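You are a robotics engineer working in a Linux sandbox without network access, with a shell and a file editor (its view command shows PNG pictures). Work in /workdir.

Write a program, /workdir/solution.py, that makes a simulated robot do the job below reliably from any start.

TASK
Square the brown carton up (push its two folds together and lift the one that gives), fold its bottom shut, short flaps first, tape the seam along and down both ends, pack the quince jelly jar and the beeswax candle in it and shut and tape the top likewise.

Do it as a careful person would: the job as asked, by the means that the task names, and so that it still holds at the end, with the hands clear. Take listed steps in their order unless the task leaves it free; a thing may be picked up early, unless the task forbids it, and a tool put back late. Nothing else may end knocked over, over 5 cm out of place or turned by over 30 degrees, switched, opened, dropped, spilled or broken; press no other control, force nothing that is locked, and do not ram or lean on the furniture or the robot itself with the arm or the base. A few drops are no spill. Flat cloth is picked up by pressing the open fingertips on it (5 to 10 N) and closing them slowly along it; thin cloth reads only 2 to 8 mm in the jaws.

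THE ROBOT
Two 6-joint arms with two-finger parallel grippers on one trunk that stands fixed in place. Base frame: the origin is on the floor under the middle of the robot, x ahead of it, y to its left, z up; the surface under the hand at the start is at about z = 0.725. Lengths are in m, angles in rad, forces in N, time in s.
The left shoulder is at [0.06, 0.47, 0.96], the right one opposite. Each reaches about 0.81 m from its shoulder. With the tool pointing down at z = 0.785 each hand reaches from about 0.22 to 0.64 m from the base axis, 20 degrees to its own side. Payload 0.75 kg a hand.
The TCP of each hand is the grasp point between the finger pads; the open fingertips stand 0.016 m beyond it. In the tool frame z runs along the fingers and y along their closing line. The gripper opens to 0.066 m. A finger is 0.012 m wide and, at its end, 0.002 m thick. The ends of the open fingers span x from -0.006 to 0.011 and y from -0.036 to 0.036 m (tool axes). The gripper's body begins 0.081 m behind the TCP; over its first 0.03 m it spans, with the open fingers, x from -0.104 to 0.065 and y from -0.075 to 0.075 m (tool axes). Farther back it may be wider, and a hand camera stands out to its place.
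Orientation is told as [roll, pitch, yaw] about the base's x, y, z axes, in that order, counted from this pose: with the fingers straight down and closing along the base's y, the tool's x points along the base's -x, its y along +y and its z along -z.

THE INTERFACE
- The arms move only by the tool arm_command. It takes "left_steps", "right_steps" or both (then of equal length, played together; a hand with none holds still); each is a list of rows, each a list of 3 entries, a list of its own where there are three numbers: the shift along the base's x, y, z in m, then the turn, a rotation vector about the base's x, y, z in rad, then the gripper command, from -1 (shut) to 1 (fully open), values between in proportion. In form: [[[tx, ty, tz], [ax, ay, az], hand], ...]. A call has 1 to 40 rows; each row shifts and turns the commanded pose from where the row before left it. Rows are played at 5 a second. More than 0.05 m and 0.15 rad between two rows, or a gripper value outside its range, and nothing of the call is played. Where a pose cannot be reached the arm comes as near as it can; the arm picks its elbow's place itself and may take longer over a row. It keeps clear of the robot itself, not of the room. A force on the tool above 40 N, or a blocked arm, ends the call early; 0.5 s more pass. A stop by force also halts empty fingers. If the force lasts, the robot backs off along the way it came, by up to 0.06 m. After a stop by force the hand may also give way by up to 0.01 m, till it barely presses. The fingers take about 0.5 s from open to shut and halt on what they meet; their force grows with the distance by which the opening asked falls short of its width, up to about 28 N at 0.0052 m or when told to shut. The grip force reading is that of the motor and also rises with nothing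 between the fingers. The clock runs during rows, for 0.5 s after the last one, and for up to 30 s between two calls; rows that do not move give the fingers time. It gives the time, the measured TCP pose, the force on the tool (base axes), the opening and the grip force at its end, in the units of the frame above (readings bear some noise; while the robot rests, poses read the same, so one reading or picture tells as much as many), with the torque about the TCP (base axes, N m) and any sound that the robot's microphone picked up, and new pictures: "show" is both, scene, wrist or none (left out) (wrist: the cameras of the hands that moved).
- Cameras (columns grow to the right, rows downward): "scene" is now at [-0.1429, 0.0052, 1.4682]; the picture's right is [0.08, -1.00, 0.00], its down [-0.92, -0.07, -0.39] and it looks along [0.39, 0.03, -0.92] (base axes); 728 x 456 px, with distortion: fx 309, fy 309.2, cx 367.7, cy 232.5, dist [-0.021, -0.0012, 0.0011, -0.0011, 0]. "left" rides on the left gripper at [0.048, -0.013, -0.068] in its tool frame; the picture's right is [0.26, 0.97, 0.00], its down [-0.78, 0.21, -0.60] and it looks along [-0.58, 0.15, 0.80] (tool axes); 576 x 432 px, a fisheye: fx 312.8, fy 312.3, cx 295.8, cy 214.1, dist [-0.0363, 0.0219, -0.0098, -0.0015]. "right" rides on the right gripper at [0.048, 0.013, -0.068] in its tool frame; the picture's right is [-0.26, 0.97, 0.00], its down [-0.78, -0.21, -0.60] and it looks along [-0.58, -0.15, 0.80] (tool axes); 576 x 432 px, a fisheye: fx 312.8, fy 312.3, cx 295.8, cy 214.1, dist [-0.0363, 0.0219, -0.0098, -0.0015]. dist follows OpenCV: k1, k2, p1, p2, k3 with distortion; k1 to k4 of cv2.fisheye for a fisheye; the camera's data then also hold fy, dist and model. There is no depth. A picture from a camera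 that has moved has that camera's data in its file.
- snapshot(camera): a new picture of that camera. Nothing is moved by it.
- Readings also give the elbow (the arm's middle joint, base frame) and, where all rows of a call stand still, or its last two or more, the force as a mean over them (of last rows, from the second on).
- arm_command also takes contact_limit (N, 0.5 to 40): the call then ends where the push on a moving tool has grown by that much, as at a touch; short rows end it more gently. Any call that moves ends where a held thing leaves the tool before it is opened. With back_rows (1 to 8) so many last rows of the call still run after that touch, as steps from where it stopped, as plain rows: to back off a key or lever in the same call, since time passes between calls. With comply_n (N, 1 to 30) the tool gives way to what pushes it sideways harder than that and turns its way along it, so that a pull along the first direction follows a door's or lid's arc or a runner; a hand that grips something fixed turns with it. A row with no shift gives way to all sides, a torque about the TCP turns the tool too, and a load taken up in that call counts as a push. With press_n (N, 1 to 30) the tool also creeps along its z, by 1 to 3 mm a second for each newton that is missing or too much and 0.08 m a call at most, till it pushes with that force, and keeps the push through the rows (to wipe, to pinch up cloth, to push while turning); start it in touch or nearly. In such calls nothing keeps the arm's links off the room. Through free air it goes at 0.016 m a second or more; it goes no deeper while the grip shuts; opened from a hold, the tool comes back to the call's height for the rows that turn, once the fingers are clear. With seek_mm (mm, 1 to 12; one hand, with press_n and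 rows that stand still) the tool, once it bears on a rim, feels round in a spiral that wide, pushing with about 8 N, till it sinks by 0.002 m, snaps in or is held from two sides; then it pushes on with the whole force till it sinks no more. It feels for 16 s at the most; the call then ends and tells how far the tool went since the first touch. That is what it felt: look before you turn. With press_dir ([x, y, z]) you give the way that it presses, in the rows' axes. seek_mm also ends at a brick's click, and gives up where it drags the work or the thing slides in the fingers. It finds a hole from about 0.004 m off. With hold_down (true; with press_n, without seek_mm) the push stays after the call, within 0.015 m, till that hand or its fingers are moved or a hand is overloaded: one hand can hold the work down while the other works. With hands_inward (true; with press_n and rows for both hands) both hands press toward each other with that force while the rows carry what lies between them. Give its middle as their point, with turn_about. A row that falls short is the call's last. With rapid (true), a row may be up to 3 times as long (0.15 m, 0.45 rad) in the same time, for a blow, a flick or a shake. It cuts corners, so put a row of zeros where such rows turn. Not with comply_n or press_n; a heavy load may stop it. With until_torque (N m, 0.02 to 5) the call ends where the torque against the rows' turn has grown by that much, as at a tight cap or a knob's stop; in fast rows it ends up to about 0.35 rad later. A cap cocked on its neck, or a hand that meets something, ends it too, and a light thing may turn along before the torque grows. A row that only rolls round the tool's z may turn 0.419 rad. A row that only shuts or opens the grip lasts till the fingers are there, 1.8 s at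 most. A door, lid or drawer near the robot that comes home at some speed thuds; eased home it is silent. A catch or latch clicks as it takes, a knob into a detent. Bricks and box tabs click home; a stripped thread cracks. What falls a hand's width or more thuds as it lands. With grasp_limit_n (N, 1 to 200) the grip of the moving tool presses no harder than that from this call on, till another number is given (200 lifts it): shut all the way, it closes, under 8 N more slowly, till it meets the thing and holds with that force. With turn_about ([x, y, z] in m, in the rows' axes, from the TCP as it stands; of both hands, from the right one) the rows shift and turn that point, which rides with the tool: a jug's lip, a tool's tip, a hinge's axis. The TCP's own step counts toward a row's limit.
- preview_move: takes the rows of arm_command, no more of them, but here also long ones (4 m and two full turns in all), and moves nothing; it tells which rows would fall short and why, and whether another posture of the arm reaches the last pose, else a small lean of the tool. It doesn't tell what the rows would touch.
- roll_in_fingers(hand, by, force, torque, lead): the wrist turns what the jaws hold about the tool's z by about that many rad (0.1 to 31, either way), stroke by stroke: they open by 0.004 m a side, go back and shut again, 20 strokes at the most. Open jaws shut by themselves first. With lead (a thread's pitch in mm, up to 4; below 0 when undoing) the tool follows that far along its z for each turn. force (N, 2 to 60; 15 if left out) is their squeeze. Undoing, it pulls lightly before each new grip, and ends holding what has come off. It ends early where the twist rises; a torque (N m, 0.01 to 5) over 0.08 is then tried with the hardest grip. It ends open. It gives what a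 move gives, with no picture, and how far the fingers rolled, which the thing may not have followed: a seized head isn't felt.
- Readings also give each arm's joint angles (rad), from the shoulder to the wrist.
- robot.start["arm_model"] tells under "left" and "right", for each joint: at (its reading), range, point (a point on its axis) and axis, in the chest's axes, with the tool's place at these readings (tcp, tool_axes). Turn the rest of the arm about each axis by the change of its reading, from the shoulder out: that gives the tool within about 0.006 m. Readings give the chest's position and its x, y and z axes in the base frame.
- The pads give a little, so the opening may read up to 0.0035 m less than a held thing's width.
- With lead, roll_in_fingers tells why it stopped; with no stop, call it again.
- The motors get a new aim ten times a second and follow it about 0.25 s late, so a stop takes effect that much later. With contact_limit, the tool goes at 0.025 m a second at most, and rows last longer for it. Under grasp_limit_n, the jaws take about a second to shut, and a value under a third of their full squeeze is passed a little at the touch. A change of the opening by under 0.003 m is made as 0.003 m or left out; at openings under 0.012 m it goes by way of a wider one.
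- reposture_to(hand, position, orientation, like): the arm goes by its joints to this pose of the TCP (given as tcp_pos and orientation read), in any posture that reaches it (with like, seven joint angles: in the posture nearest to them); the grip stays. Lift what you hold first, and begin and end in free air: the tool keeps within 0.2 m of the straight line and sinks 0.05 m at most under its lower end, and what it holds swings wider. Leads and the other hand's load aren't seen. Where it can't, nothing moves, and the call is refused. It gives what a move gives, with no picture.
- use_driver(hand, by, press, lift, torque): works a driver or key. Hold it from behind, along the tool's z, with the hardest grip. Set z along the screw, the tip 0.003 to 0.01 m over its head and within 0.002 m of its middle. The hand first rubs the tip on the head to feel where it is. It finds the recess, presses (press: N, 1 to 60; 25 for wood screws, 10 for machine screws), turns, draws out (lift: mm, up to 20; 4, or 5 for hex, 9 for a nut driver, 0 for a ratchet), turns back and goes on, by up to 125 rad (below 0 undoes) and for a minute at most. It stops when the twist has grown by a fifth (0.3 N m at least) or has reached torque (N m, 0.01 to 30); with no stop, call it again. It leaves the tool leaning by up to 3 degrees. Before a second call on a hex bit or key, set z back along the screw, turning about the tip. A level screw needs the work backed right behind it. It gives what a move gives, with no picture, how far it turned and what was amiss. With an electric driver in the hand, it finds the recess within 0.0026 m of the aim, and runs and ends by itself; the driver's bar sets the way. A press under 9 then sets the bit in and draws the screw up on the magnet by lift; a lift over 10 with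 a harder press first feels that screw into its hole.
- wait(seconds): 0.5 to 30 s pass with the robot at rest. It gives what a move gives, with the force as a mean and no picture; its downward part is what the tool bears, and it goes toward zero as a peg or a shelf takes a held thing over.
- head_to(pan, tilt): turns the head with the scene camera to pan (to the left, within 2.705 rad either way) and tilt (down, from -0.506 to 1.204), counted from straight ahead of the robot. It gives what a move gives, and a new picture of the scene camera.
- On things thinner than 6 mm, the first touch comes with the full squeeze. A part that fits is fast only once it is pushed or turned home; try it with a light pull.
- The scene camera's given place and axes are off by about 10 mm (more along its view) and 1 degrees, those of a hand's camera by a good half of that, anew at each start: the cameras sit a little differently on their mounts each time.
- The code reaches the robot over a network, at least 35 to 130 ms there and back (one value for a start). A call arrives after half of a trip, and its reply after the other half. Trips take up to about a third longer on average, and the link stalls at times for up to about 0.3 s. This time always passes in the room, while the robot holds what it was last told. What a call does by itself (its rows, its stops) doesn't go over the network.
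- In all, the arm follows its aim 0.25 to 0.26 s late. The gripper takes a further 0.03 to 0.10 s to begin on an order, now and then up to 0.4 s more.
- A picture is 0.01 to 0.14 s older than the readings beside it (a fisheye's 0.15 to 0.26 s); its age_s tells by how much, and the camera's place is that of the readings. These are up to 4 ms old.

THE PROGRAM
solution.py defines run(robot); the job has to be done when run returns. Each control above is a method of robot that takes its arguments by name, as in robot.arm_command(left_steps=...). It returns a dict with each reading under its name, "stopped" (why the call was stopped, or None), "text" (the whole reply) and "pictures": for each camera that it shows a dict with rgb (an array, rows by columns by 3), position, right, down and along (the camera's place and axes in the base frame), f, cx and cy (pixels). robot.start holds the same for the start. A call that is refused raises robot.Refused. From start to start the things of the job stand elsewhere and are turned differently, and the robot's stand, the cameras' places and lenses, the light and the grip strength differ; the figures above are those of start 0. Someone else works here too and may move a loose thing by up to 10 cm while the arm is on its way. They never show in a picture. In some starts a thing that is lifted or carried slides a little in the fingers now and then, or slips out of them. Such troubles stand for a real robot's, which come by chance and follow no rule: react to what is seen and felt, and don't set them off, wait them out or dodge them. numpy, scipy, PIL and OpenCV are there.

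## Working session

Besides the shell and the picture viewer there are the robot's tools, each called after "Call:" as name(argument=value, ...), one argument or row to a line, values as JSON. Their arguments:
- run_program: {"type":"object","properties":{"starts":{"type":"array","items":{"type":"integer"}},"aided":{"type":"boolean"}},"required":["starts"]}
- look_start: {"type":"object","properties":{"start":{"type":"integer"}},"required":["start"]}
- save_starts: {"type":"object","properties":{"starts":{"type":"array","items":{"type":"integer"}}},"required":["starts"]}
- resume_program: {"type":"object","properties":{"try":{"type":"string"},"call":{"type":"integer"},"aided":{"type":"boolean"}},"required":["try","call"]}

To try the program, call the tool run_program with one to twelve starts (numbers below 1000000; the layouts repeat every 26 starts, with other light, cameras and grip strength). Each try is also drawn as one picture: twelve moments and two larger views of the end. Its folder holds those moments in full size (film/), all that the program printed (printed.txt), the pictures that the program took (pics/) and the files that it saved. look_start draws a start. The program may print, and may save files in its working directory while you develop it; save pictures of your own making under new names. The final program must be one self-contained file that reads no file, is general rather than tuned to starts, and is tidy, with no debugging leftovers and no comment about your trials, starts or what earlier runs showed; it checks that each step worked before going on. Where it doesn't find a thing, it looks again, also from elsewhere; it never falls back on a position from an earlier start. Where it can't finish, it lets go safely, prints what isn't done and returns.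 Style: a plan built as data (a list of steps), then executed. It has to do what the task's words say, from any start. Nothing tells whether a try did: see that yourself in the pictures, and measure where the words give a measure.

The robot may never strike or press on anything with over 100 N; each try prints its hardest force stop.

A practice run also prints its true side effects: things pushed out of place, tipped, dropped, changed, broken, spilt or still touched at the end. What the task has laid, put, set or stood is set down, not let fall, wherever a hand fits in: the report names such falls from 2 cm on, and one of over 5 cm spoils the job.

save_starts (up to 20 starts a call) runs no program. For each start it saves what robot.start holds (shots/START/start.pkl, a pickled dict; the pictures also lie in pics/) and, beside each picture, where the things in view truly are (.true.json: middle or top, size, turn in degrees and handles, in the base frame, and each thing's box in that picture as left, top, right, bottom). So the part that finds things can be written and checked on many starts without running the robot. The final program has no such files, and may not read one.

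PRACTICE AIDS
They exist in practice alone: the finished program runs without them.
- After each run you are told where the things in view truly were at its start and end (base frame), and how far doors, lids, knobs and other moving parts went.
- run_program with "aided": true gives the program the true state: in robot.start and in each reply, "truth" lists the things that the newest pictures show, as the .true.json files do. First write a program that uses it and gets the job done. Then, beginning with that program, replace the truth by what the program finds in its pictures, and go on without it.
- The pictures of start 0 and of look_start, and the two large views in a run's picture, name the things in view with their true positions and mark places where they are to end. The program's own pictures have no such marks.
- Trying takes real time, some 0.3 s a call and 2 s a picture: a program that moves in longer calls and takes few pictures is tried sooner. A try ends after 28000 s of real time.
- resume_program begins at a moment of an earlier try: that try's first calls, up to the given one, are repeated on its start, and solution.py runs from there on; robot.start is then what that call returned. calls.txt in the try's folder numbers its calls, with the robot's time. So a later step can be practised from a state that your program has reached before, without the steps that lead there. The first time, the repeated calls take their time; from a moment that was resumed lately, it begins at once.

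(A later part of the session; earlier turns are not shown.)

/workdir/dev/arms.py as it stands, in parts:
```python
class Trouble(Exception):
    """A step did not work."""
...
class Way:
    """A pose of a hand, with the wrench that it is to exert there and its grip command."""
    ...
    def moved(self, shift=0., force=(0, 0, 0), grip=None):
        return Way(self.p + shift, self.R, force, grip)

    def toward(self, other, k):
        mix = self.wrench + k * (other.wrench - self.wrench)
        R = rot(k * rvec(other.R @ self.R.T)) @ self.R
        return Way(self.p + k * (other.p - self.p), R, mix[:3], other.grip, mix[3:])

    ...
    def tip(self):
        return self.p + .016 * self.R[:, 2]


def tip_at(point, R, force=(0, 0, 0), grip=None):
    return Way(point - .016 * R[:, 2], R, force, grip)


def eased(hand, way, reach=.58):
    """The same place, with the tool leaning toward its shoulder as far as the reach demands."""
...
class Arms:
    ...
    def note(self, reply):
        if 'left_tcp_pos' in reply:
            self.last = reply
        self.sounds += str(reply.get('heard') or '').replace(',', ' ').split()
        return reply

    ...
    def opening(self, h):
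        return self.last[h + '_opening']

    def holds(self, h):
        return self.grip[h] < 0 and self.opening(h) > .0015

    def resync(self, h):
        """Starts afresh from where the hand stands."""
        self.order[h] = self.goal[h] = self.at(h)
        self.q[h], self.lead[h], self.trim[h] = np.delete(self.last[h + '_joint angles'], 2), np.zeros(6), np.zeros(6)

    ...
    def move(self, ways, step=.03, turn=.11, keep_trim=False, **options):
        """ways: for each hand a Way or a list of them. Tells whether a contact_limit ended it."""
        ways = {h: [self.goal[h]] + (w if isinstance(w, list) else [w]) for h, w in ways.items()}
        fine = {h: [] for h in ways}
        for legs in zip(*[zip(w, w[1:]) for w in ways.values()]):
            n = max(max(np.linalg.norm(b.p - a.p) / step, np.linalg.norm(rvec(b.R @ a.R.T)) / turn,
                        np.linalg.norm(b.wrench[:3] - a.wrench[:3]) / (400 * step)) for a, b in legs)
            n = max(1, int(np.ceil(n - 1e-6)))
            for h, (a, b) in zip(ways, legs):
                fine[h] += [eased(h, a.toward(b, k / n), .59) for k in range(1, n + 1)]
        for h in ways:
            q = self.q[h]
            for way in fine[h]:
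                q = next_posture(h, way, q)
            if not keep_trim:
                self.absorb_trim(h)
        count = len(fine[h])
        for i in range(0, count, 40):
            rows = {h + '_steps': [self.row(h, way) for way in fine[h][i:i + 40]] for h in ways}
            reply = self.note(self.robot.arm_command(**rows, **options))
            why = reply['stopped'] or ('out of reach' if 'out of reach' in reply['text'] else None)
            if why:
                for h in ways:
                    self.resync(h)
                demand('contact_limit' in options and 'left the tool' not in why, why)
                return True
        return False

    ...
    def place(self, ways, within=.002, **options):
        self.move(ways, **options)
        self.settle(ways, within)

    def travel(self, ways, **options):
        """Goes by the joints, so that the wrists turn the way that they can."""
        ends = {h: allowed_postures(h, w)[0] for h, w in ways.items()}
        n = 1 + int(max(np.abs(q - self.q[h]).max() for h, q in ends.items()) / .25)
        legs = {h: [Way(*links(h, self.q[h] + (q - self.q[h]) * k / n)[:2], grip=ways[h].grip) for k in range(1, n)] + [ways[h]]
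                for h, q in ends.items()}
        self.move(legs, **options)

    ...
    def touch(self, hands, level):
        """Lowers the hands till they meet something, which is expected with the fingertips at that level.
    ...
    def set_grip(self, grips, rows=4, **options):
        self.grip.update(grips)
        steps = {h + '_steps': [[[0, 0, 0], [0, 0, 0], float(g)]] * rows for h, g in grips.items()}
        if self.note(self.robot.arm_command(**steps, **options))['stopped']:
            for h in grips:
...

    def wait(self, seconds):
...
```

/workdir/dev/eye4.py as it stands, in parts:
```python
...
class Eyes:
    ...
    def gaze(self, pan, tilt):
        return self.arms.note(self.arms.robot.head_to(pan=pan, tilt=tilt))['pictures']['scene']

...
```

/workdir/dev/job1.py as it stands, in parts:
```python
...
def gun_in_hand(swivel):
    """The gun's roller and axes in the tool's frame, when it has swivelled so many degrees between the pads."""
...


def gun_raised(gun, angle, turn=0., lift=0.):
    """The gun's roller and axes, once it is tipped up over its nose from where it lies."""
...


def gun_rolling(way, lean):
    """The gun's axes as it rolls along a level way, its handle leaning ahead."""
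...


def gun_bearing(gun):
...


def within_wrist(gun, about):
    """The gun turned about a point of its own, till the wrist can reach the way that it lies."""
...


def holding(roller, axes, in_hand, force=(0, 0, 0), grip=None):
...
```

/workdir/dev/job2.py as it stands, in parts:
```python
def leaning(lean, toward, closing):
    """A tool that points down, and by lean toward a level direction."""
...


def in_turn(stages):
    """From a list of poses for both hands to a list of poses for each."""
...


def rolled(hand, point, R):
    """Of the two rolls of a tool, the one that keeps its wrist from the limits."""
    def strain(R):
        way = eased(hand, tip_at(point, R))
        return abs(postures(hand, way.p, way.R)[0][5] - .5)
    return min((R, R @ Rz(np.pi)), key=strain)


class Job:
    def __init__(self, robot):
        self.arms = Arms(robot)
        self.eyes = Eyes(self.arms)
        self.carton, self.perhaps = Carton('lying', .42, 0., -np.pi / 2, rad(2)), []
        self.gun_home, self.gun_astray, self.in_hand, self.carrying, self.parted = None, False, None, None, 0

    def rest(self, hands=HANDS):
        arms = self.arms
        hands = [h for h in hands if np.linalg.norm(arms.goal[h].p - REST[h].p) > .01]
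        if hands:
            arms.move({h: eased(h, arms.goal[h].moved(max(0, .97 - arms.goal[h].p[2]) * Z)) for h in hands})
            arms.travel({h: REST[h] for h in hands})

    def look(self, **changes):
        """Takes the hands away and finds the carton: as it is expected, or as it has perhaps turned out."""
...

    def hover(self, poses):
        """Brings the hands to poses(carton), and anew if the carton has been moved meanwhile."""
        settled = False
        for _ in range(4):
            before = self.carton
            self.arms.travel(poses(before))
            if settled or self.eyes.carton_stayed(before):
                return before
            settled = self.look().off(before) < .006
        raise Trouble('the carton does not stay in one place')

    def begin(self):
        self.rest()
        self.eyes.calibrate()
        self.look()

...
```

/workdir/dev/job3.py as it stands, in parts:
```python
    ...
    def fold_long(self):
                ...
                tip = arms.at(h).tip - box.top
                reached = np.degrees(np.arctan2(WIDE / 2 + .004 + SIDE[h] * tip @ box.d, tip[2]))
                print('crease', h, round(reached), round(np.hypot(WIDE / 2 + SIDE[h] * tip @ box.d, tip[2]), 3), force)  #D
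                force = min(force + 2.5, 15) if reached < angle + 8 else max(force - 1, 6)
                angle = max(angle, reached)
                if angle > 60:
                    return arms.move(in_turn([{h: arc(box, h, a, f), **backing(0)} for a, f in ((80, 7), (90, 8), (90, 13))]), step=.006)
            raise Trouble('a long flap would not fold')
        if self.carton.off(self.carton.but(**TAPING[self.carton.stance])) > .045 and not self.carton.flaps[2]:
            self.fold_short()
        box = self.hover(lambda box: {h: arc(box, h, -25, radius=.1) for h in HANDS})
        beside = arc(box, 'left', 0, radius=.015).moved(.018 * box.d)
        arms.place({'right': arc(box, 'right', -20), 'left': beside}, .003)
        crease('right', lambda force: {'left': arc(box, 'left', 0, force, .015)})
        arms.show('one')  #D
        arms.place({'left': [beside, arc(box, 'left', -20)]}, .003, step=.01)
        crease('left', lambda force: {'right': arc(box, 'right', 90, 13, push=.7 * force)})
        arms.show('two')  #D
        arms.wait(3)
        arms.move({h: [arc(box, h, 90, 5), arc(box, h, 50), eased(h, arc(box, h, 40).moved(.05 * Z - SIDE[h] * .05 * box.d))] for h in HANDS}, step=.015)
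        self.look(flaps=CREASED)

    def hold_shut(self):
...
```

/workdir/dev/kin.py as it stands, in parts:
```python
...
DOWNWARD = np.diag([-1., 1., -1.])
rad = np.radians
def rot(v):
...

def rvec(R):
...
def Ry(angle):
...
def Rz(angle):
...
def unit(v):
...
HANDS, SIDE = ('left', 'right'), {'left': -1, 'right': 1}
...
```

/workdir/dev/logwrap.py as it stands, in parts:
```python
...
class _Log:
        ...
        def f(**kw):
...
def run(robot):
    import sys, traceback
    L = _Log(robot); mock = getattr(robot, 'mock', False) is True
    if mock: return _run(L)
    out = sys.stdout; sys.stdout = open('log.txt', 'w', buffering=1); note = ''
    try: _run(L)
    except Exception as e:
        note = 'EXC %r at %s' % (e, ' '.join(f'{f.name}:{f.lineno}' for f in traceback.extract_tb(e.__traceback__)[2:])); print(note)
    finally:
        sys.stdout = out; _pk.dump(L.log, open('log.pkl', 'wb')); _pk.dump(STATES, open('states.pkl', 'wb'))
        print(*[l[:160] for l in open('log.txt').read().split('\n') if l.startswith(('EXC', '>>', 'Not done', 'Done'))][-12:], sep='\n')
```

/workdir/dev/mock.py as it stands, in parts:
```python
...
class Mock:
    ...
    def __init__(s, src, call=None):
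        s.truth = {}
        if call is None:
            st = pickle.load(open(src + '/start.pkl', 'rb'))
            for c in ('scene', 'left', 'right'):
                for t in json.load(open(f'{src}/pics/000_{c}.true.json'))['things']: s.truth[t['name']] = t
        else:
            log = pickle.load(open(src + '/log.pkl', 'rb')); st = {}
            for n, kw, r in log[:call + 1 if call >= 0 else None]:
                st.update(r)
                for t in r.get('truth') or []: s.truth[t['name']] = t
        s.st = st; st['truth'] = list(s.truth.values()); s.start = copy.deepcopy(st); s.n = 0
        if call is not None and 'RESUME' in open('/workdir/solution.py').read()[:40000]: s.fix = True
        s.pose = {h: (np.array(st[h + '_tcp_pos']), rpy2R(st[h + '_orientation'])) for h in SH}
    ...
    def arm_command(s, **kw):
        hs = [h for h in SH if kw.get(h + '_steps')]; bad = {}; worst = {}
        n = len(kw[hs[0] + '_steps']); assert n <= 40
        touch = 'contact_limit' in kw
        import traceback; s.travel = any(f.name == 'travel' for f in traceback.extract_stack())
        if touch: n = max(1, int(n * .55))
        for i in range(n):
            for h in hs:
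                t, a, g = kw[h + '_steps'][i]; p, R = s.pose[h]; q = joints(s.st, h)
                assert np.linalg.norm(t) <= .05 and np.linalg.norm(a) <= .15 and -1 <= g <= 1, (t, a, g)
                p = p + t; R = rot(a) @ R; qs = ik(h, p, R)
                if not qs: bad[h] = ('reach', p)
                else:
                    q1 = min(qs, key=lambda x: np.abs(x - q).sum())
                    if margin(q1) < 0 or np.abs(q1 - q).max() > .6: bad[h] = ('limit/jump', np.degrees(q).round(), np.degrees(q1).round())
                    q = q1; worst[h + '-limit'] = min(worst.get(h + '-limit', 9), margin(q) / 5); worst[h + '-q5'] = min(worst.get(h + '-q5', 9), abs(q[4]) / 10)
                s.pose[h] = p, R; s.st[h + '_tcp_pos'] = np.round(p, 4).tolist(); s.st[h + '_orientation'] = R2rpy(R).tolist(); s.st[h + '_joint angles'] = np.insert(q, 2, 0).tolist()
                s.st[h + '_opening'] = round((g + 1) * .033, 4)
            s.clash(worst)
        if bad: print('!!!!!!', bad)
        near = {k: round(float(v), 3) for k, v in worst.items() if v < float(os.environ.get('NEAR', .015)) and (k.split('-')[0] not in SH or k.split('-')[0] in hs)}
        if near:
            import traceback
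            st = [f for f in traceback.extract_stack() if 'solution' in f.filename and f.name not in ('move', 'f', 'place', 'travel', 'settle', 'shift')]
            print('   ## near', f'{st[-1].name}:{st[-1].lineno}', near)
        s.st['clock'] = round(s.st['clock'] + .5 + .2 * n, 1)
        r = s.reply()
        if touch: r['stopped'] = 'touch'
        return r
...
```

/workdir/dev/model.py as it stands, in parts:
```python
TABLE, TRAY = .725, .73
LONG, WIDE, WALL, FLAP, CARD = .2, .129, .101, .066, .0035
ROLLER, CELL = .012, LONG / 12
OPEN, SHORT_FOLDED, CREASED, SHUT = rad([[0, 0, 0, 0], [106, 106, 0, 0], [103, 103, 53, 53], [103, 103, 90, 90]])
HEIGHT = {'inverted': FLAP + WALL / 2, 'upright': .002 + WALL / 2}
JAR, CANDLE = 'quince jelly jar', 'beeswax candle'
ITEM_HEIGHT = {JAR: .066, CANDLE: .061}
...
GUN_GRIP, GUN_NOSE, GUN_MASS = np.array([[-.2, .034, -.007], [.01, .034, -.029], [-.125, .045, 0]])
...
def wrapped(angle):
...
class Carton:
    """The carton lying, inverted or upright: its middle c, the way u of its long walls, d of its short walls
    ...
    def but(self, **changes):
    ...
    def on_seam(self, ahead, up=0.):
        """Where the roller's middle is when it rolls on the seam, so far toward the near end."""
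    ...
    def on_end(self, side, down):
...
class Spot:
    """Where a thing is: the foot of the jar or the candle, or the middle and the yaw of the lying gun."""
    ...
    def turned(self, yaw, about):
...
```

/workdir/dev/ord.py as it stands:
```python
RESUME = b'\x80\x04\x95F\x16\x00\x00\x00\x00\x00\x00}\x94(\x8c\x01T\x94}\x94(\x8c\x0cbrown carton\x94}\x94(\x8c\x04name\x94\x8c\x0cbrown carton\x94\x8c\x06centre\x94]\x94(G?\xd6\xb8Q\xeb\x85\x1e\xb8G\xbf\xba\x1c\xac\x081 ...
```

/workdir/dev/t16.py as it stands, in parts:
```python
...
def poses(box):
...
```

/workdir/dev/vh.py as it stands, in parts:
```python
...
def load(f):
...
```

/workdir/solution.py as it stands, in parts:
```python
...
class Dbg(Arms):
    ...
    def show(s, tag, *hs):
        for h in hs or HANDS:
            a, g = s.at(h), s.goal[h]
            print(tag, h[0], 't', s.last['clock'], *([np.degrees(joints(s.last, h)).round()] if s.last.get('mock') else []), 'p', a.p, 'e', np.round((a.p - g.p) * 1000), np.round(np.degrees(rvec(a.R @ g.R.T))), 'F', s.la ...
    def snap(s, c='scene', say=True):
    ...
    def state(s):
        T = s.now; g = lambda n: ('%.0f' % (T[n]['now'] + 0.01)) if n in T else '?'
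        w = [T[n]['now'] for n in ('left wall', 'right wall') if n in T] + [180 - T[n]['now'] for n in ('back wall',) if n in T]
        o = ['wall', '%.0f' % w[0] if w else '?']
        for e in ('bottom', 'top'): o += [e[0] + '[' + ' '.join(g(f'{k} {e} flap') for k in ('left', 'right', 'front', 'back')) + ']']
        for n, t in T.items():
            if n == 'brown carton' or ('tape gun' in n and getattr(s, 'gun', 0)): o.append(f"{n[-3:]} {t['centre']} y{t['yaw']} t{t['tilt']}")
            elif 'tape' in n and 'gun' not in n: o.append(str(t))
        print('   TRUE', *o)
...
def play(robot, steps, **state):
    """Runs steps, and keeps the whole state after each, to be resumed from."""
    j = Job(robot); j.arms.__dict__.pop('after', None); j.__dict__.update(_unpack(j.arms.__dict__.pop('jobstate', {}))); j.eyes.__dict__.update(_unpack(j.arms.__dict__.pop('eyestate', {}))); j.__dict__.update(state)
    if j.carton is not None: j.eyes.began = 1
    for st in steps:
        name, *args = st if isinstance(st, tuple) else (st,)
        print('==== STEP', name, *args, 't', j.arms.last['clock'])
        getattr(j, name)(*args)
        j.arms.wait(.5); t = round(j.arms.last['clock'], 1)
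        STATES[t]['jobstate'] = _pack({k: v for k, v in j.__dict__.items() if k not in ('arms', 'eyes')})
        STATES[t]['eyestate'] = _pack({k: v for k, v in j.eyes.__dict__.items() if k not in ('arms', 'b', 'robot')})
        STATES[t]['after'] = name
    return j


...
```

```bash
cd /workdir/dev && cat > /tmp/e1.py <<'EOF'
s=open('job2.py').read()
a=s.index("        self.gun_home, self.gun_astray"); b=s.index("    def rest(")
s=s[:a]+'''        self.gun_home, self.gun_astray, self.in_hand = None, False, None
        self.way_back, self.packed, self.suspected, self.doubts = [], set(), set(), []

    def verify(self, condition, otherwise):
        """What seems to have failed is done once more; the second time it is only noted."""
        if not condition:
            matter = self.carton.stance, otherwise
            again = matter in self.suspected
            self.suspected.add(matter)
            demand(again, otherwise)
            self.doubts.append(otherwise)

'''+s[b:]
a=s.index("    def hover("); b=s.index("    def begin(")
s=s[:a]+'''    def approach(self, seen, poses, stayed, find):
        """Brings the hands to poses(seen), and anew if the thing has been moved meanwhile. Tells where it is."""
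        confirmed = False
        for _ in range(4):
            self.arms.travel(poses(seen))
            if confirmed or stayed(seen):
                return seen
            before, seen = seen, find()
            confirmed = seen.off(before) < .006
        raise Trouble('a thing does not stay in one place')

    def hover(self, poses):
        return self.approach(self.carton, poses, self.eyes.carton_stayed, self.look)

'''+s[b:]
open('job2.py','w').write(s)
s=open('job3.py').read()
s=s.replace("        self.look(flaps=CREASED)\n","""        self.perhaps = [box.but(flaps=CREASED * folded) for folded in ([1, 1, 1, 0], [1, 1, 0, 1])]
        self.verify(self.look(flaps=CREASED).flaps.all(), 'a long flap still stands')
""")
s=s.replace("and not self.carton.flaps[2]:","and not self.carton.flaps[2:].any():")
open('job3.py','w').write(s)
EOF
python3 /tmp/e1.py
cat > job4.py <<'EOF'

    def find_gun(self):
        self.rest(['right'])
        return self.eyes.gun()

    def grip_gun(self, seen, grasp):
        """Takes the lying gun's handle in a loose grip. grasp(gun) is the hand's pose for that."""
        arms = self.arms
        gun = self.approach(seen, lambda gun: {'right': grasp(gun).moved(.2 * Z, grip=1)}, self.eyes.gun_stayed, self.find_gun)
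        if not self.gun_astray and (self.gun_home is None or gun.off(self.gun_home) > .03):
            self.gun_home = within_wrist(gun, GUN_MASS)
        self.gun_astray = True
        arms.place({'right': grasp(gun).moved(.055 * Z)}, .003)
        arms.place({'right': grasp(gun)}, step=.015)
        arms.set_grip({'right': -1}, 8, grasp_limit_n=12)
        arms.show('grip', 'right')  #D
        demand(.016 < arms.opening('right') < .032, 'the handle of the tape gun was missed')
        return gun

    def release_gun(self):
        self.arms.set_grip({'right': 1}, 4, grasp_limit_n=200)
        self.arms.shift('right', .15 * Z, step=.02)

    def slide_gun(self):
        """Slides the gun back to its place, if it has come to lie elsewhere."""
        def grasp(gun):
            bearing = gun_bearing(gun)
            gun = gun.turned(bearing + np.clip(wrapped(gun.yaw - bearing), -2.9, 2.9), GUN_GRIP)
            return Way(gun.point(GUN_GRIP), Rz(gun.yaw) @ DOWNWARD)
        gun, home = self.find_gun(), self.gun_home
        print('   gun off home %.0f mm' % (gun.off(home) * 1e3))  #D
        if gun.off(home) > .03 and not MOCK:  #D if gun.off(home) > .03:
            gun = self.grip_gun(gun, grasp)
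            path = [Spot(gun.p + k * (home.p - gun.p), gun.yaw + k * (home.yaw - gun.yaw)) for k in np.linspace(0, 1, 12)]
            self.arms.place({'right': [grasp(spot).moved(.006 * Z) for spot in path] + [grasp(home)]}, .003, step=.012, turn=.06)
            self.release_gun()
            demand(self.find_gun().off(home) < .035, 'the tape gun is not in its place')
        self.gun_astray = False

    def gun_stages(self, gun):
        stages = (45, -4, 0), (52, -10, 0), (60, -20, 0), (67, -33, 0), (74, -50, .02), (82, -70, .04), (90, -90, .06)
        return [holding(*gun_raised(gun, *stage), self.in_hand).moved(force=(GUN_WEIGHT if stage[2] else 2) * Z) for stage in stages]

    def swivel_gun(self, gun, angles):
        ways = [holding(*gun_raised(gun, a), gun_in_hand(a)).moved(force=2 * (a > 0) * Z) for a in angles]
        self.arms.move({'right': ways}, step=.014)

    def bear_gun(self):
        self.arms.load['right'] = GUN_WEIGHT, self.in_hand[0] + self.in_hand[1] @ GUN_MASS

    def sight_gun(self):
        """Sees how the gun truly lies to the hand as it is read."""
        demand(self.arms.holds('right'), 'the tape gun has left the hand')
        at = self.arms.at('right')
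        roller, axes = self.eyes.held_gun(self.roller(), at.R @ self.in_hand[1], at.p, self.carton)
        self.in_hand = at.R.T @ (roller - at.p), at.R.T @ axes
        self.bear_gun()

    def show_gun(self):
        """Holds the gun beside the far end, where all of it can be seen."""
        self.arms.move(self.gun_at(self.carton.on_seam(-.16, .02) - .1 * self.carton.d, -8), step=.02)
        self.sight_gun()

    def take_gun(self):
        """Lifts the gun's handle in a loose grip, so that it swivels, and then stands the gun up."""
        arms = self.arms
        if self.gun_astray:
            self.slide_gun()
        gun = self.grip_gun(self.find_gun(), lambda gun: holding(*gun_raised(within_wrist(gun, GUN_GRIP), 0), gun_in_hand(0)))
        gun = within_wrist(gun, GUN_NOSE)
        self.swivel_gun(gun, np.linspace(5, SWIVEL, 8))
        arms.set_grip({'right': -1}, 5, grasp_limit_n=200)
        self.in_hand = gun_in_hand(SWIVEL)
        arms.move({'right': self.gun_stages(gun)}, step=.015)
        arms.goal['right'] = arms.goal['right'].moved()
        self.bear_gun()
        arms.world(gun=self.in_hand)  #D
        self.show_gun()

    def lay_gun(self):
        """Sets the gun on its nose, and lets it swivel back in a loose grip."""
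        arms = self.arms
        self.show_gun()
        stages = self.gun_stages(self.gun_home)[::-1]
        arms.place({'right': stages[0].moved()}, .003, step=.02)
        arms.goal['right'], arms.load['right'], self.in_hand = arms.goal['right'].moved(force=GUN_WEIGHT * Z), None, None
        arms.move({'right': stages}, step=.012)
        arms.show('nose down', 'right')  #D
        arms.set_grip({'right': -1}, 4, grasp_limit_n=12)
        self.swivel_gun(self.gun_home, np.linspace(SWIVEL - 3, 0, 8))
        arms.world(gun=None, box=None)  #D
        self.release_gun()

    def return_gun(self):
        if self.in_hand is not None:
            self.lay_gun()
        self.slide_gun()

    def withdraw_gun(self):
        """Takes the gun up off the carton and toward the robot, from wherever it is."""
        box, roller = self.carton, self.roller()
        lean = np.degrees(np.arcsin(self.arms.at('right').R @ self.in_hand[1][:, 0] @ box.u))
        above = np.r_[roller[:2], box.top[2] + .045]
        aside = above - (.13 + (above - box.top) @ box.d) * box.d
        self.arms.move(in_turn([self.gun_at(above, min(lean, 30)), self.gun_at(aside, min(lean, 10))]), step=.012, turn=.07)

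    def gun_at(self, point, lean, force=(0, 0, 0)):
        return {'right': holding(point, gun_rolling(-self.carton.u, lean), self.in_hand, force)}

    def roller(self):
        at = self.arms.at('right')
        return at.p + at.R @ self.in_hand[0]

    def told(self, tag):  #D
        arms, ahead = self.arms, -self.carton.u; v = self.roller() - self.carton.top; F = np.array(arms.last['right_ft_force'])  #D
        print(tag, '%4.0f %3.0f %4.0f' % (v @ ahead * 1e3, v @ np.cross(Z, ahead) * 1e3, v[2] * 1e3), 'F %.0f %.0f' % (F @ ahead, F[2]), 'op', arms.opening('right'), ''.join(s[0] for s in arms.sounds))  #D
  #D
    def roll(self, start, end, into, lean, force, enough):
        """Presses the roller on at start, rolls it to end or till enough pieces have been heard to stick, and lifts it.
        Tells how many have stuck since the strip last parted."""
        arms, off, along, heard = self.arms, start - .014 * into, unit(end - start), len(self.arms.sounds)

        def stuck():
            return unparted(arms.sounds[heard:])

        def gone():
            return (self.roller() - start) @ along
        arms.place(self.gun_at(np.r_[off[:2], max(off[2], self.carton.on_seam(0, .008)[2])], lean), .004, step=.015, turn=.07)
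        self.sight_gun()
        arms.place(self.gun_at(off, lean), step=.012, turn=.07)
        depth = 0.
        for _ in range(3):
            arms.move(self.gun_at(start + depth * into, lean, force * into), step=.004)
            self.told('press')  #D
            gap = np.clip((self.roller() - start) @ into - depth, -.01, .01)
            gap *= not MOCK  #D
            if abs(gap) < .003:
                break
            depth += .8 * gap
        before = self.roller()
        self.sight_gun()
        depth += (self.roller() - before) @ into
        aim, length = gone(), (end - start) @ along
        count, due = stuck(), aim + (CELL + .002 if stuck() else .6 * CELL)
        while count < enough and aim < length + .009 and gone() < length - .002:
            if gone() > due and force < 12:
                force += 2
                print('harder', force)  #D
            else:
                aim += np.clip(length - gone(), .004, .008)
            arms.move(self.gun_at(start + aim * along + depth * into, lean, force * into), step=.003, turn=.03)
            if stuck() != count:
                count, due = stuck(), gone() + CELL + .002
        self.told('rolled'); arms.sounds += ['rip'] * 9 * MOCK  #D
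        last = start + gone() * along + depth * into
        arms.move(in_turn([self.gun_at(last - up * into, lean) for up in (0, .016)]), step=.006)
        return stuck()

    def lay(self, pieces, start, end, into, lean, enough=99):
        """Rolls till at least so many pieces stick in one pass: if need be again, harder, and from a little elsewhere."""
        along = unit(end - start)
        for force, back, aside in ((7, 0, 0), (9, .007, 0), (9, -.005, .008), (9, .007, -.008), (9, 0, .015), (9, 0, -.015)):
            shift = aside * self.carton.d
            if self.roll(start + shift - back * along, end + shift, into, lean, force, enough) >= pieces:
                return
        raise Trouble('the tape would not stick')

    def tape_far_end(self):
        arms, box = self.arms, self.carton
        arms.world(box=(box.top - .085 * Z, np.column_stack([box.u, box.d, Z]), np.array([.1035, .068, .085])))  #D
        arms.move(self.gun_at(box.on_seam(-.15, .03) - .02 * box.d, -8), step=.02)
        self.sight_gun()
        self.lay(3, box.on_end(1, .039), box.on_end(1, .004), -box.u, -8)
        arms.move(self.gun_at(box.on_seam(-.128, .014), -8), step=.01)

    def tape_seam(self):
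        """Once the first pieces keep the flaps down, the left hand makes way."""
        arms, box = self.arms, self.carton
        self.lay(3, box.on_seam(-.093), box.on_seam(-.042), -Z, 13)
        hand = arms.at('left')
        arms.move({'left': [hand, hand.moved(.02 * Z), hand.moved(.05 * Z - .06 * box.u + .14 * box.d)]}, step=.008)
        arms.travel({'left': Way([.34, .24, 1.], self.beside_seam(0)['left'].R, grip=0)})
        self.lay(6, box.on_seam(-.05), box.on_seam(.058), -Z, 15)
        self.lay(3, box.on_seam(.05), box.on_seam(.094), -Z, NEAR_LEAN)
        self.carton = box.but(taped=True)

    def beside_seam(self, back, force=0.):
        box = self.carton
        R = leaning(rad(42), -box.d, box.u)
        return {'left': eased('left', tip_at(box.top + .015 * box.u + .042 * box.d + .002 * Z - back * R[:, 2], R, -force * Z, 0))}

    def tape_near_end(self):
        """The left hand keeps the carton in its place. At the end the gun is drawn off, which cuts the strip."""
        arms, box = self.arms, self.carton
        arms.place(self.beside_seam(.04), .004)
        arms.move(in_turn([self.beside_seam(.004), self.beside_seam(0, 12)]), step=.006)
        arms.show('held', 'left')  #D
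        self.lay(2, box.on_end(-1, .005), box.on_end(-1, .044), box.u, NEAR_LEAN, 3)
        stages = (.025, .04, 40), (.05, .03, 30), (.055, -.035, 22)
        arms.move(in_turn([self.gun_at(box.on_end(-1, down) - out * box.u, lean) for out, down, lean in stages]), step=.008, turn=.06)
        arms.move(self.gun_at(box.on_seam(.14, .02) - .13 * box.d, 10), step=.015)
        print('sounds', ''.join(s[0] for s in arms.sounds))  #D
        demand(not unparted(arms.sounds), 'the tape was not cut')
        arms.move(in_turn([self.beside_seam(0), self.beside_seam(.06)]), step=.008)
        self.rest(['left'])

    def check_tape(self):
        self.verify(not self.eyes.bare_pieces(self.look()), 'the strip of tape seems to have a gap')
EOF
cat > job5.py <<'EOF'

    def clasp(self, spot, pitch, place, tipped):
        """Takes the inverted carton by its end walls between the pads of the outer fingers, and sets it down
        at place, tipped away from the robot. spot: how far toward the far wall and the top from its middle."""
        arms = self.arms

        def between(box, k, lift=0., force=0., gap=0., up=0.):
            now, angle = box.toward(place, k), k * rad(tipped)
            A = Rz(now.yaw + np.pi / 2) @ Ry(angle)
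            middle = np.array([now.x, now.y, TABLE + HEIGHT['inverted'] * np.cos(angle) + (WIDE + CARD) / 2 * np.sin(angle) + lift])
            ways = {}
            for h in HANDS:
                out, R = -SIDE[h] * Y, Ry(rad(pitch)) @ leaning(rad(22), SIDE[h] * Y, Y)
                point = [spot[0], 0, spot[1]] + (LONG / 2 + .002 + gap) * out + .033 * SIDE[h] * R[:, 1]
                ways[h] = tip_at(middle + A @ point + up * (Z - .4 * X), A @ R, -force * A @ out, 1)
            return ways
        if self.carton.stance != 'inverted':
            return
        box = self.hover(lambda box: between(box, 0, gap=.07, up=.06))
        arms.place(between(box, 0, gap=.015), .003)
        self.perhaps = [place]
        arms.move(in_turn([between(box, 0), between(box, 0, 0, SQUEEZE), between(box, 0, .012, SQUEEZE)]), step=.005)
        arms.show('clamped')  #D
        arms.move(in_turn([between(box, k, .018, SQUEEZE) for k in np.linspace(.05, 1, 12)]), step=.01, turn=.06)
        arms.show('carried')  #D
        arms.move(in_turn([between(box, 1, -.006, SQUEEZE), between(box, 1, -.002)]), step=.006)
        arms.move(in_turn([between(box, 1, gap=.015), {h: eased(h, way) for h, way in between(box, 1, gap=.025, up=.05).items()}]), step=.012)
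        self.carton, self.perhaps = place, [box]
        demand(self.look().stance == place.stance and self.carton.off(place) < .07, 'the carton slipped between the hands')

    def straighten(self):
        self.clasp((0, WALL / 2 - .014), -15, self.carton.but(x=.44, y=0., yaw=-np.pi / 2), 0)

    def lay_down(self):
        """Tips the inverted carton, so that it lies with its open end toward the robot."""
        self.clasp((-WIDE / 2 + .012, -.015), -63, Carton('lying', .45, 0., -np.pi / 2, taped=True), 90)

    def pack(self, name, side):
        """Sets a thing on the carton's floor, on its far (1) or near (-1) side. The hand's camera faces the free side."""
        arms = self.arms

        def over(foot, up=0., grip=None):
            across = side * np.cross(Z, self.carton.u)
            return {'left': Way(foot + (ITEM_HEIGHT[name] - .002 + up) * Z, leaning(rad(8), across, np.cross(Z, across)), grip=grip)}

        def find():
            self.rest()
            return self.eyes.item(name)

        def beneath(item):
            arms.place(over(item.p, .045), .003)
            return self.eyes.item_under_hand(name, item)
        foot = self.approach(find(), lambda item: over(item.p, .09, 1), beneath, find).p
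        arms.place(over(foot, .035))
        arms.place(over(foot), step=.012)
        arms.set_grip({'left': -1}, 7, grasp_limit_n=14)
        arms.show('grip', 'left')  #D
        demand(.04 < arms.opening('left') < .056, f'the {name} was missed')
        self.way_back = [over(foot, .19), over(foot)]
        arms.move(in_turn([over(foot, .02), over(foot, .19)]), step=.02)
        box = self.carton = self.eyes.carton([self.carton])
        floor = np.r_[(box.c + side * .029 * np.cross(Z, box.u))[:2], TABLE + .005]
        arms.place(over(floor, .19), step=.025)
        arms.show('above', 'left'); arms.snap('left')  #D
        arms.place(over(floor, .03), step=.015)
        arms.touch(['left'], over(floor)['left'].tip[2])
        arms.show('down', 'left')  #D
        demand(arms.opening('left') > .04, f'the {name} has left the hand')
        arms.set_grip({'left': 1}, 4, grasp_limit_n=200)
        self.way_back = []
        arms.move(over(floor, .15), step=.02)
        self.eyes.item_under_hand(name, Spot(floor)); arms.snap()  #D
        self.rest()

    def let_go(self):
        """Sets down what the hands hold, opens them and takes them away."""
        arms = self.arms
        arms.wait(.5)
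        with suppress(Trouble):
            if self.in_hand is not None and arms.holds('right'):
                self.withdraw_gun()
                self.lay_gun()
            elif self.way_back and arms.holds('left'):
                arms.shift('left', (self.way_back[0]['left'].p - arms.goal['left'].p) * Z, step=.02)
                arms.place(in_turn(self.way_back), .003, step=.02)
            elif all(map(arms.holds, HANDS)):
                arms.move({h: eased(h, arms.goal[h].moved(-.05 * Z)) for h in HANDS}, step=.004, contact_limit=5)
        self.in_hand, self.way_back, arms.load['right'] = None, [], None
        for h in filter(arms.holds, HANDS):
            arms.set_grip({h: 1}, grasp_limit_n=200)
        self.rest()

    def recover(self):
        self.let_go()
        if self.carton.stance != 'lying':
            self.perhaps += [self.carton.but(flaps=flaps) for flaps in (OPEN, SHORT_FOLDED, CREASED, SHUT)]
        self.look()
EOF
cat > job6.py <<'EOF'


# back: how many steps before it the work is taken up again, if the step fails.
Step = namedtuple('Step', 'what action arguments back', defaults=((), 0))
ATTEMPTS = 5


def shutting(end):
    return [Step(f'fold the short {end} flaps', Job.fold_short),
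            Step(f'fold the long {end} flaps', Job.fold_long),
            Step(f'hold the {end} shut', Job.hold_shut),
            Step('take the tape gun', Job.take_gun, back=1),
            Step(f'tape the far end of the {end}', Job.tape_far_end, back=2),
            Step(f'tape the seam of the {end}', Job.tape_seam, back=3),
            Step(f'tape the near end of the {end}', Job.tape_near_end, back=4),
            Step('put the tape gun back', Job.return_gun),
            Step(f'check the tape of the {end}', Job.check_tape, back=6)]


PLAN = [Step('find the carton', Job.begin),
        Step('square the carton up', Job.square),
        Step('stand it bottom up', Job.stand, ('inverted',), back=1),
        *shutting('bottom'),
        Step('set the carton straight', Job.straighten),
        Step('lay it on its side', Job.lay_down, back=1),
        Step('stand it on its bottom', Job.stand, ('upright',)),
        Step(f'pack the {JAR}', Job.pack, (JAR, 1)),
        Step(f'pack the {CANDLE}', Job.pack, (CANDLE, -1)),
        *shutting('top')]


def run(robot):
    job, setbacks, index = Job(robot), Counter(), 0
    index = restore(job, setbacks)  #D
    while index < len(PLAN) and max(setbacks.values(), default=0) < ATTEMPTS:
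        step = PLAN[index]
        if mark(job, index, setbacks): return  #D
        try:
            step.action(job, *step.arguments)
            index += 1
        except (Trouble, robot.Refused) as trouble:
            print(f'Setback ({step.what}): {trouble}')
            if setback(job, trouble, setbacks): return  #D
            setbacks[index] += 1
            index -= step.back * (setbacks[index] < ATTEMPTS)
            with suppress(Trouble, robot.Refused):
                job.recover()
    mark(job, index, setbacks)  #D
    for doubt in job.doubts:
        print(f'Not sure: {doubt}')
    print('Not done: ' + '; '.join(step.what for step in PLAN[index:]) if PLAN[index:] else 'Done.')
EOF
cat > /tmp/e2.py <<'EOF'
s=open('job2.py').read()
s=s.replace('''def rolled(hand''','''def unparted(sounds):
    """How many pieces of tape have been heard to stick since the strip last parted."""
    return ' '.join(sounds).split('snap')[-1].count('rip')


def rolled(hand''')
s=s.replace("self.way_back, self.packed, self.suspected, self.doubts = [], set(), set(), []","self.way_back, self.suspected, self.doubts = [], set(), []")
open('job2.py','w').write(s)
s=open('job4.py').read()
s=s.replace("        demand(not unparted(arms.sounds)","        arms.sounds += ['snap'] * MOCK  #D\n        demand(not unparted(arms.sounds)")
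s=s.replace("        if gun.off(home) > .03 and not MOCK:  #D if gun.off(home) > .03:\n","        if gun.off(home) > .03:\n")
open('job4.py','w').write(s)
EOF
python3 /tmp/e2.py
cat > dbg.py <<'EOF'
import pickle, copy, traceback
STATES, MOCK, OPT = {}, False, globals().get('OPT', {})
def _pack(v):
    if isinstance(v, Way): return ('__way', v.p.copy(), v.R.copy(), v.wrench.copy(), v.grip)
    if type(v).__name__ == 'Carton': return ('__carton', {n: getattr(v, n) for n in ('stance', 'x', 'y', 'yaw', 'angle', 'flaps', 'taped')})
    if type(v).__name__ == 'Spot': return ('__spot', v.p.copy(), v.yaw)
    if type(v) is dict: return {k: _pack(x) for k, x in v.items()}
    if type(v) is list: return [_pack(x) for x in v]
    return copy.deepcopy(v)
def _unpack(v):
    if isinstance(v, tuple) and v and isinstance(v[0], str):
        if v[0] == '__way': return Way(v[1], v[2], v[3][:3], v[4], v[3][3:])
        if v[0] == '__carton': return Carton(**v[1])
        if v[0] == '__spot': return Spot(v[1], v[2])
    if type(v) is dict: return {k: _unpack(x) for k, x in v.items()}
    if type(v) is list: return [_unpack(x) for x in v]
    return v
np.set_printoptions(precision=3, suppress=True, linewidth=200)
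_demand = demand
def demand(c, why):
    if not c and MOCK and 'reach' not in why and 'flip' not in why: return
    _demand(c, why)
_Arms = Arms
class Arms(_Arms):
    job = None
    def __init__(s, robot):
        global MOCK
        MOCK = getattr(robot._r, 'mock', 0) is True
        s.T = {}; s.now = {}; s.sounds = []; super().__init__(robot); s.note(robot.start)
    def note(s, r):
        if r.get('truth'):
            s.now = {t['name'].replace('brown carton ', ''): t for t in r['truth']}; s.T.update(s.now)
        for l in r.get('text', '').split('\n'):
            if 'out of reach' in l: print('   !!!', l[:200])
        if r.get('heard') and set(str(r['heard']).replace(',', ' ').split()) - {'rip', 'snap'}: print('   ))', r['heard'])
        if r.get('stopped'): print('   STOP', r['stopped'][:110])
        super().note(r)
        if s.job is not None and 'left_tcp_pos' in r:
            STATES[round(s.last['clock'], 1)] = dict(arms=_pack({k: v for k, v in s.__dict__.items() if k not in ('robot', 'last', 'now', 'job', 'T')}), index=s.index,
                job=_pack({k: v for k, v in s.job.__dict__.items() if k not in ('arms', 'eyes')}), mount=getattr(s.job.eyes, 'mount', None))
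        return r
    def world(s, **kw):
        if MOCK: s.robot._r.world(**kw)
    def show(s, tag, *hs):
        for h in hs or HANDS:
            a, g = s.at(h), s.goal[h]
            print(tag, h[0], 't', s.last['clock'], *([np.degrees(np.delete(s.last[h + '_joint angles'], 2)).round()] if MOCK else []), 'p', a.p, 'e', np.round((a.p - g.p) * 1000), np.round(np.degrees(rvec(a.R @ g.R.T))), 'F', s.last[h + '_ft_force'], 'op', s.opening(h))
    def snap(s, c='scene', say=True):
        r = s.note(s.robot.snapshot(camera=c))
        if say and r.get('truth'): s.state()
        return r['pictures'][c]
    def state(s):
        T = s.now; g = lambda n: ('%.0f' % (T[n]['now'] + 0.01)) if n in T else '?'
        w = [T[n]['now'] for n in ('left wall', 'right wall') if n in T] + [180 - T[n]['now'] for n in ('back wall',) if n in T]
        o = ['wall', '%.0f' % w[0] if w else '?']
        for e in ('bottom', 'top'): o += [e[0] + '[' + ' '.join(g(f'{k} {e} flap') for k in ('left', 'right', 'front', 'back')) + ']']
        for n, t in T.items():
            if n == 'brown carton' or (('jar' in n or 'candle' in n) and t['centre'][1] < .2): o.append(f"{n[-3:]} {t['centre']} y{t['yaw']} t{t['tilt']}")
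            elif 'tape' in n and 'gun' not in n: o.append(str(t))
        print('   TRUE', *o)
def restore(job, setbacks):
    a = job.arms; a.index = 0
    if 'RESUME' in globals():
        S = pickle.loads(RESUME); a.__dict__.update(_unpack(S['arms'])); job.__dict__.update(_unpack(S['job'])); job.eyes.mount = S['mount']; a.index = S['index']
        if MOCK: a.robot._r.pose = {h: (a.order[h].p, a.order[h].R) for h in HANDS}
    a.job = job; a.index = OPT.get('start', a.index)
    if OPT.get('recover'):
        job.recover(); a.index -= PLAN[a.index].back
    if 'pre' in OPT: exec(OPT['pre'], globals(), {'job': job})
    return a.index
def mark(job, index, setbacks):
    a = job.arms; a.index = index; a.wait(.5); name = PLAN[index].action.__name__ if index < len(PLAN) else 'end'
    STATES[round(a.last['clock'], 1)]['before'] = name
    print('==== STEP', index, name, 't', a.last['clock'])
    return index == OPT.get('stop')
def setback(job, trouble, setbacks):
    print('   at t', job.arms.last['clock'], ' '.join(f'{f.name}:{f.lineno}' for f in traceback.extract_tb(trouble.__traceback__)[1:]))
    if not MOCK: job.arms.snap()
    return MOCK or sum(setbacks.values()) >= OPT.get('setbacks', 6)
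EOF
cat > dbg2.py <<'EOF'
def true_carton(T):
    exs = [s * np.array(T[n]['axis']) for n, s in (('front bottom flap', -1), ('back bottom flap', 1), ('front top flap', 1), ('back top flap', -1)) if n in T]
    eys = [-np.array(T[n]['axis']) for n in ('left wall', 'back wall', 'right wall') if n in T]
    w = [T[n]['now'] for n in ('left wall', 'right wall') if n in T] + [180 - T[n]['now'] for n in ('back wall',) if n in T]
    if not exs or not eys or 'brown carton' not in T: return None
    ex = unit(np.mean(exs, 0)); ey = np.mean(eys, 0); ey = unit(ey - ex * (ey @ ex)); ez = np.cross(ex, ey); th = rad(w[0])
    d = np.cos(th) * ex + np.sin(th) * ez; c = np.array(T['brown carton']['centre']) + .0018 * ez + .0645 * d
    u = ex if ex[1] < 0 else -ex
    if abs(ez[2]) > .99: return Carton('lying', c[0], c[1], np.arctan2(u[1], u[0]), np.arccos(u @ (d if d[2] > 0 else -d)))
    if abs(ey[2]) > .99: return Carton('inverted' if ey[2] < 0 else 'upright', c[0], c[1], np.arctan2(u[1], u[0]), np.arccos(u @ (d if d @ np.cross(Z, u) > 0 else -d)))
def _report(s, name, f, q):
    T = s.arms.now; e = ''
    if name == 'carton':
        c = true_carton(T)
        if c: e = ('STANCE ' + c.stance if c.stance != f.stance else '') + 'err ' + str(np.r_[(f.x - c.x) * 1e3, (f.y - c.y) * 1e3, np.degrees([f.yaw - c.yaw, f.angle - c.angle])].round())
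        print('   seen carton', f.stance, f.c[:2], 'yaw %.0f angle %.0f' % (np.degrees(f.yaw), np.degrees(f.angle)), np.degrees(f.flaps[1:]).round(), 'q %.2f' % q, e)
        if T: s.arms.state()
    elif name == 'held':
        (o1, A1), (o0, A0) = f
        if 'green tape gun' in T:
            g = T['green tape gun']; d = unit(np.array(g['centre']) - g['handles'][0]); z = unit(np.cross(d, -s.arms.at('right').R[:, 1])); x = rot(-z * np.arcsin(.185)) @ d
            o = np.array(g['handles'][0]) + .237 * x - .0275 * np.cross(z, x) + .0055 * z; e = 'err ' + str(np.round(((o1 if q > 1.6 else o0) - o) @ A1 * 1e3))
        print('   held q %.2f' % q, 'change', np.round((o1 - o0) @ A0 * 1e3), np.degrees(rvec(A0.T @ A1)).round(), e)
    elif name == 'tape gun':
        if 'green tape gun' in T:
            g = T['green tape gun']; e = 'err %s %.0f tilt %s' % (np.round((f.point(np.array([-.234, .034, 0])) - g['handles'][0]) * 1e3), np.degrees(f.yaw) - g['yaw'], g['tilt'])
        print('   seen gun', f.p, 'yaw %.0f q %.2f' % (np.degrees(f.yaw), q), e)
    else:
        if name in T: e = 'err %s tilt %s' % (np.round((f.p - T[name]['centre'])[:2] * 1e3), T[name]['tilt'])
        print('   seen', name, f.p, 'q %.2f' % q, e)
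Eyes.report = _report
EOF
cat > truth.py <<'EOF'
def rect_pts(c, size, yaw):
    A = Rz(rad(yaw)); g = np.array(np.meshgrid(np.linspace(-.5, .5, 30) * size[0], np.linspace(-.5, .5, 30) * size[1], [0])).reshape(3, -1).T
    return (np.array(c) + g @ A.T)[:, :2]
class Eyes:
    def __init__(s, arms): s.b = s.arms = arms; s.began = 'RESUME' in globals(); s.mount = None
    def calibrate(s): pass
    def carton(s, priors):
        if s.began: return priors[0]
        s.began = 1; return true_carton(s.b.T)
    def carton_stayed(s, c): return True
    gun_stayed = carton_stayed
    def item_under_hand(s, *a): return True
    def bare_pieces(s, box): return 0
    def gun(s):
        g = s.b.T.get('green tape gun') or {'handles': [[.27, -.38, .754]], 'yaw': 0}
        if 'gun' in OPT and s.b.job.gun_astray: return Spot(s.b.job.gun_home.p + [*OPT['gun'][:2], 0], rad(OPT.pop('gun')[2]))
        return Spot(np.array(g['handles'][0]) + Rz(rad(g['yaw'])) @ (GUN_MASS + [.234, -.034, 0]), rad(g['yaw']))
    def held_gun(s, roller, axes, grip, box): return roller, axes
    def item(s, name): return Spot(np.r_[s.b.T[name]['centre'][:2], TRAY])
    def clutter(s):
        T = s.b.T; gun = s.gun(); a = np.linspace(0, 2 * np.pi, 24); ring = np.c_[np.cos(a), np.sin(a)]
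        l = T.get('carton leaflet') or {'centre': [.7, 0, 0], 'size': [.42, .193], 'yaw': -90}
        leaf = rect_pts(l['centre'], l['size'], l['yaw']); tray = rect_pts(T['gift tray']['centre'], T['gift tray']['size'], T['gift tray']['yaw'])
        g = np.vstack([[-.11, .058] + .055 * ring, .012 * ring, np.linspace([-.295, .045], [-.17, .045], 10), np.linspace([-.07, .09], [-.01, .026], 8)])
        tall = np.vstack([leaf, gun.point(0 * Z)[:2] + g @ Rz(gun.yaw)[:2, :2].T] + [T[n]['centre'][:2] + .025 * ring for n in ('quince jelly jar', 'beeswax candle')])
        return np.vstack([tall, tray]), tall
EOF
cat > mk.sh <<'EOF'
#!/bin/bash
# [OPT='{"stop":3}'] ./mk.sh [ord.py] [mock] [final]
cd /workdir/dev; pre=""; eye=eye4.py; out=../solution.py
for a in "$@"; do case $a in mock) eye=truth.py; out=/workdir/dev/mocked.py;; final) final=1;; *) pre="$pre $a";; esac; done
if [ -n "$final" ]; then cat head.py kin.py arms.py model.py eye1.py eye2.py eye3.py eye4.py job[1-6].py | grep -v '#D$' > $out; exit; fi
(cat head.py $pre; echo "OPT = ${OPT:-dict()}"; cat kin.py arms.py dbg.py model.py eye1.py eye2.py eye3.py $eye dbg2.py job[1-6].py logwrap.py) > $out
EOF
sed -i "s#/workdir/solution.py#/workdir/dev/mocked.py#g; s/if 'solution' in f.filename/if 'mocked' in f.filename/" mock.py
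sed -i "s/('EXC', '>>', 'Not done', 'Done')/('EXC', '>>', 'Not ', 'Done', 'Setback')/" logwrap.py
cat > res.py <<'EOF'
"""python3 res.py RUN [INDEX|cCALL] -> ord.py with the state before that step (its first time); without, lists the steps"""
import sys, pickle, glob
run = glob.glob('/workdir/runs/' + sys.argv[1] + '*')[0]
calls = [(int(l.split()[0]), float(l.split()[1]), l.split()[3]) for l in open(run + '/calls.txt') if l.split()[0].isdigit()]
S = pickle.load(open(run + '/states.pkl', 'rb'))
def call_at(t): return min((c for c in calls if c[2] == 'wait'), key=lambda c: abs(c[1] - t))[0]
if len(sys.argv) < 3:
    print([(v['index'], v['before'], t, call_at(t)) for t, v in S.items() if 'before' in v]); sys.exit()
if sys.argv[2][0] == 'c': n = int(sys.argv[2][1:]); t = [c[1] for c in calls if c[0] == n][0]; k = min(S, key=lambda x: abs(x - t))
else: k = [t for t, v in S.items() if 'before' in v and v['index'] == int(sys.argv[2])][int(sys.argv[3]) if len(sys.argv) > 3 else 0]; n = call_at(k)
print('try', run.split('/')[-1], 'call', n, 't', k); open('/workdir/dev/ord.py', 'w').write('RESUME = %r\n' % pickle.dumps(S[k]))
EOF
./mk.sh mock; time NEAR=.012 python3 mock.py ../shots/7 | grep -E '====|##|!!|Setback|Done|Not|  at' | cut -c1-170
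```

```text
==== STEP 0 begin t 0.0
==== STEP 1 square t 4.6
==== STEP 2 stand t 61.2
   ## near stand:1142 {'right-board': 0.012}
==== STEP 3 fold_short t 90.5
==== STEP 4 fold_long t 117.0
==== STEP 5 hold_shut t 146.0
==== STEP 6 take_gun t 161.6
==== STEP 7 tape_far_end t 188.6
==== STEP 8 tape_seam t 199.5
   ## near tape_seam:1424 {'left-box': -0.027}
   ## near roll:1376 {'gun-box': 0.01}
   ## near roll:1394 {'gun-box': 0.01}
   ## near roll:1394 {'gun-box': 0.007}
   ## near roll:1394 {'gun-box': 0.007}
   ## near roll:1394 {'gun-box': 0.011}
==== STEP 9 tape_near_end t 264.8
   ## near tape_near_end:1439 {'left-box': 0.005}
   ## near roll:1394 {'gun-box': 0.01}
   ## near roll:1394 {'gun-box': 0.011}
   ## near roll:1394 {'gun-box': 0.004}
   ## near roll:1394 {'gun-box': -0.005}
   ## near roll:1394 {'gun-box': -0.013}
   ## near roll:1394 {'gun-box': -0.021}
   ## near roll:1394 {'gun-box': -0.028}
   ## near roll:1399 {'gun-box': -0.016}
   ## near tape_near_end:1448 {'left-box': 0.009}
==== STEP 10 return_gun t 304.6
   ## near lay_gun:1330 {'gun-table': -0.0}
   ## near set_grip:271 {'gun-table': 0.001}
   ## near swivel_gun:1289 {'right-board': 0.011, 'gun-board': 0.001, 'gun-table': -0.134}
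   ## near set_grip:271 {'right-board': 0.011}
==== STEP 11 check_tape t 335.0
==== STEP 12 straighten t 335.0
==== STEP 13 lay_down t 357.2
==== STEP 14 stand t 381.8
==== STEP 15 pack t 412.1
==== STEP 16 pack t 444.0
==== STEP 17 fold_short t 484.3
==== STEP 18 fold_long t 511.0
==== STEP 19 hold_shut t 540.9
   ## near hold_shut:1239 {'left-board': 0.002}
==== STEP 20 take_gun t 556.5
==== STEP 21 tape_far_end t 583.5
==== STEP 22 tape_seam t 594.4
   ## near tape_seam:1424 {'left-board': 0.0, 'left-box': -0.022}
   ## near roll:1376 {'gun-box': 0.008}
   ## near roll:1394 {'gun-box': 0.008}
   ## near roll:1394 {'gun-box': 0.004}
   ## near roll:1394 {'gun-box': 0.005}
   ## near roll:1394 {'gun-box': 0.008}
==== STEP 23 tape_near_end t 659.9
   ## near tape_near_end:1439 {'left-box': 0.003}
   ## near roll:1394 {'gun-left': 0.01}
   ## near roll:1394 {'gun-left': 0.009, 'gun-box': 0.008}
   ## near roll:1394 {'gun-left': 0.005, 'gun-box': 0.009}
   ## near roll:1394 {'gun-left': 0.007, 'gun-box': 0.001}
   ## near roll:1394 {'gun-left': 0.008, 'gun-box': -0.007}
   ## near roll:1394 {'gun-left': 0.011, 'gun-box': -0.015}
   ## near roll:1394 {'gun-box': -0.023}
   ## near roll:1394 {'gun-box': -0.028}
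   ## near roll:1399 {'gun-box': -0.017}
   ## near tape_near_end:1448 {'left-box': 0.007}
==== STEP 24 return_gun t 700.1
   ## near lay_gun:1330 {'gun-table': -0.001}
   ## near set_grip:271 {'gun-table': 0.001}
   ## near swivel_gun:1289 {'right-board': 0.01, 'gun-board': 0.001, 'gun-table': -0.134}
   ## near set_grip:271 {'right-board': 0.01}
==== STEP 25 check_tape t 730.3
==== STEP 26 end t 730.3
Done.
real	0m8.546s
user	0m8.579s
sys	0m0.100s
```

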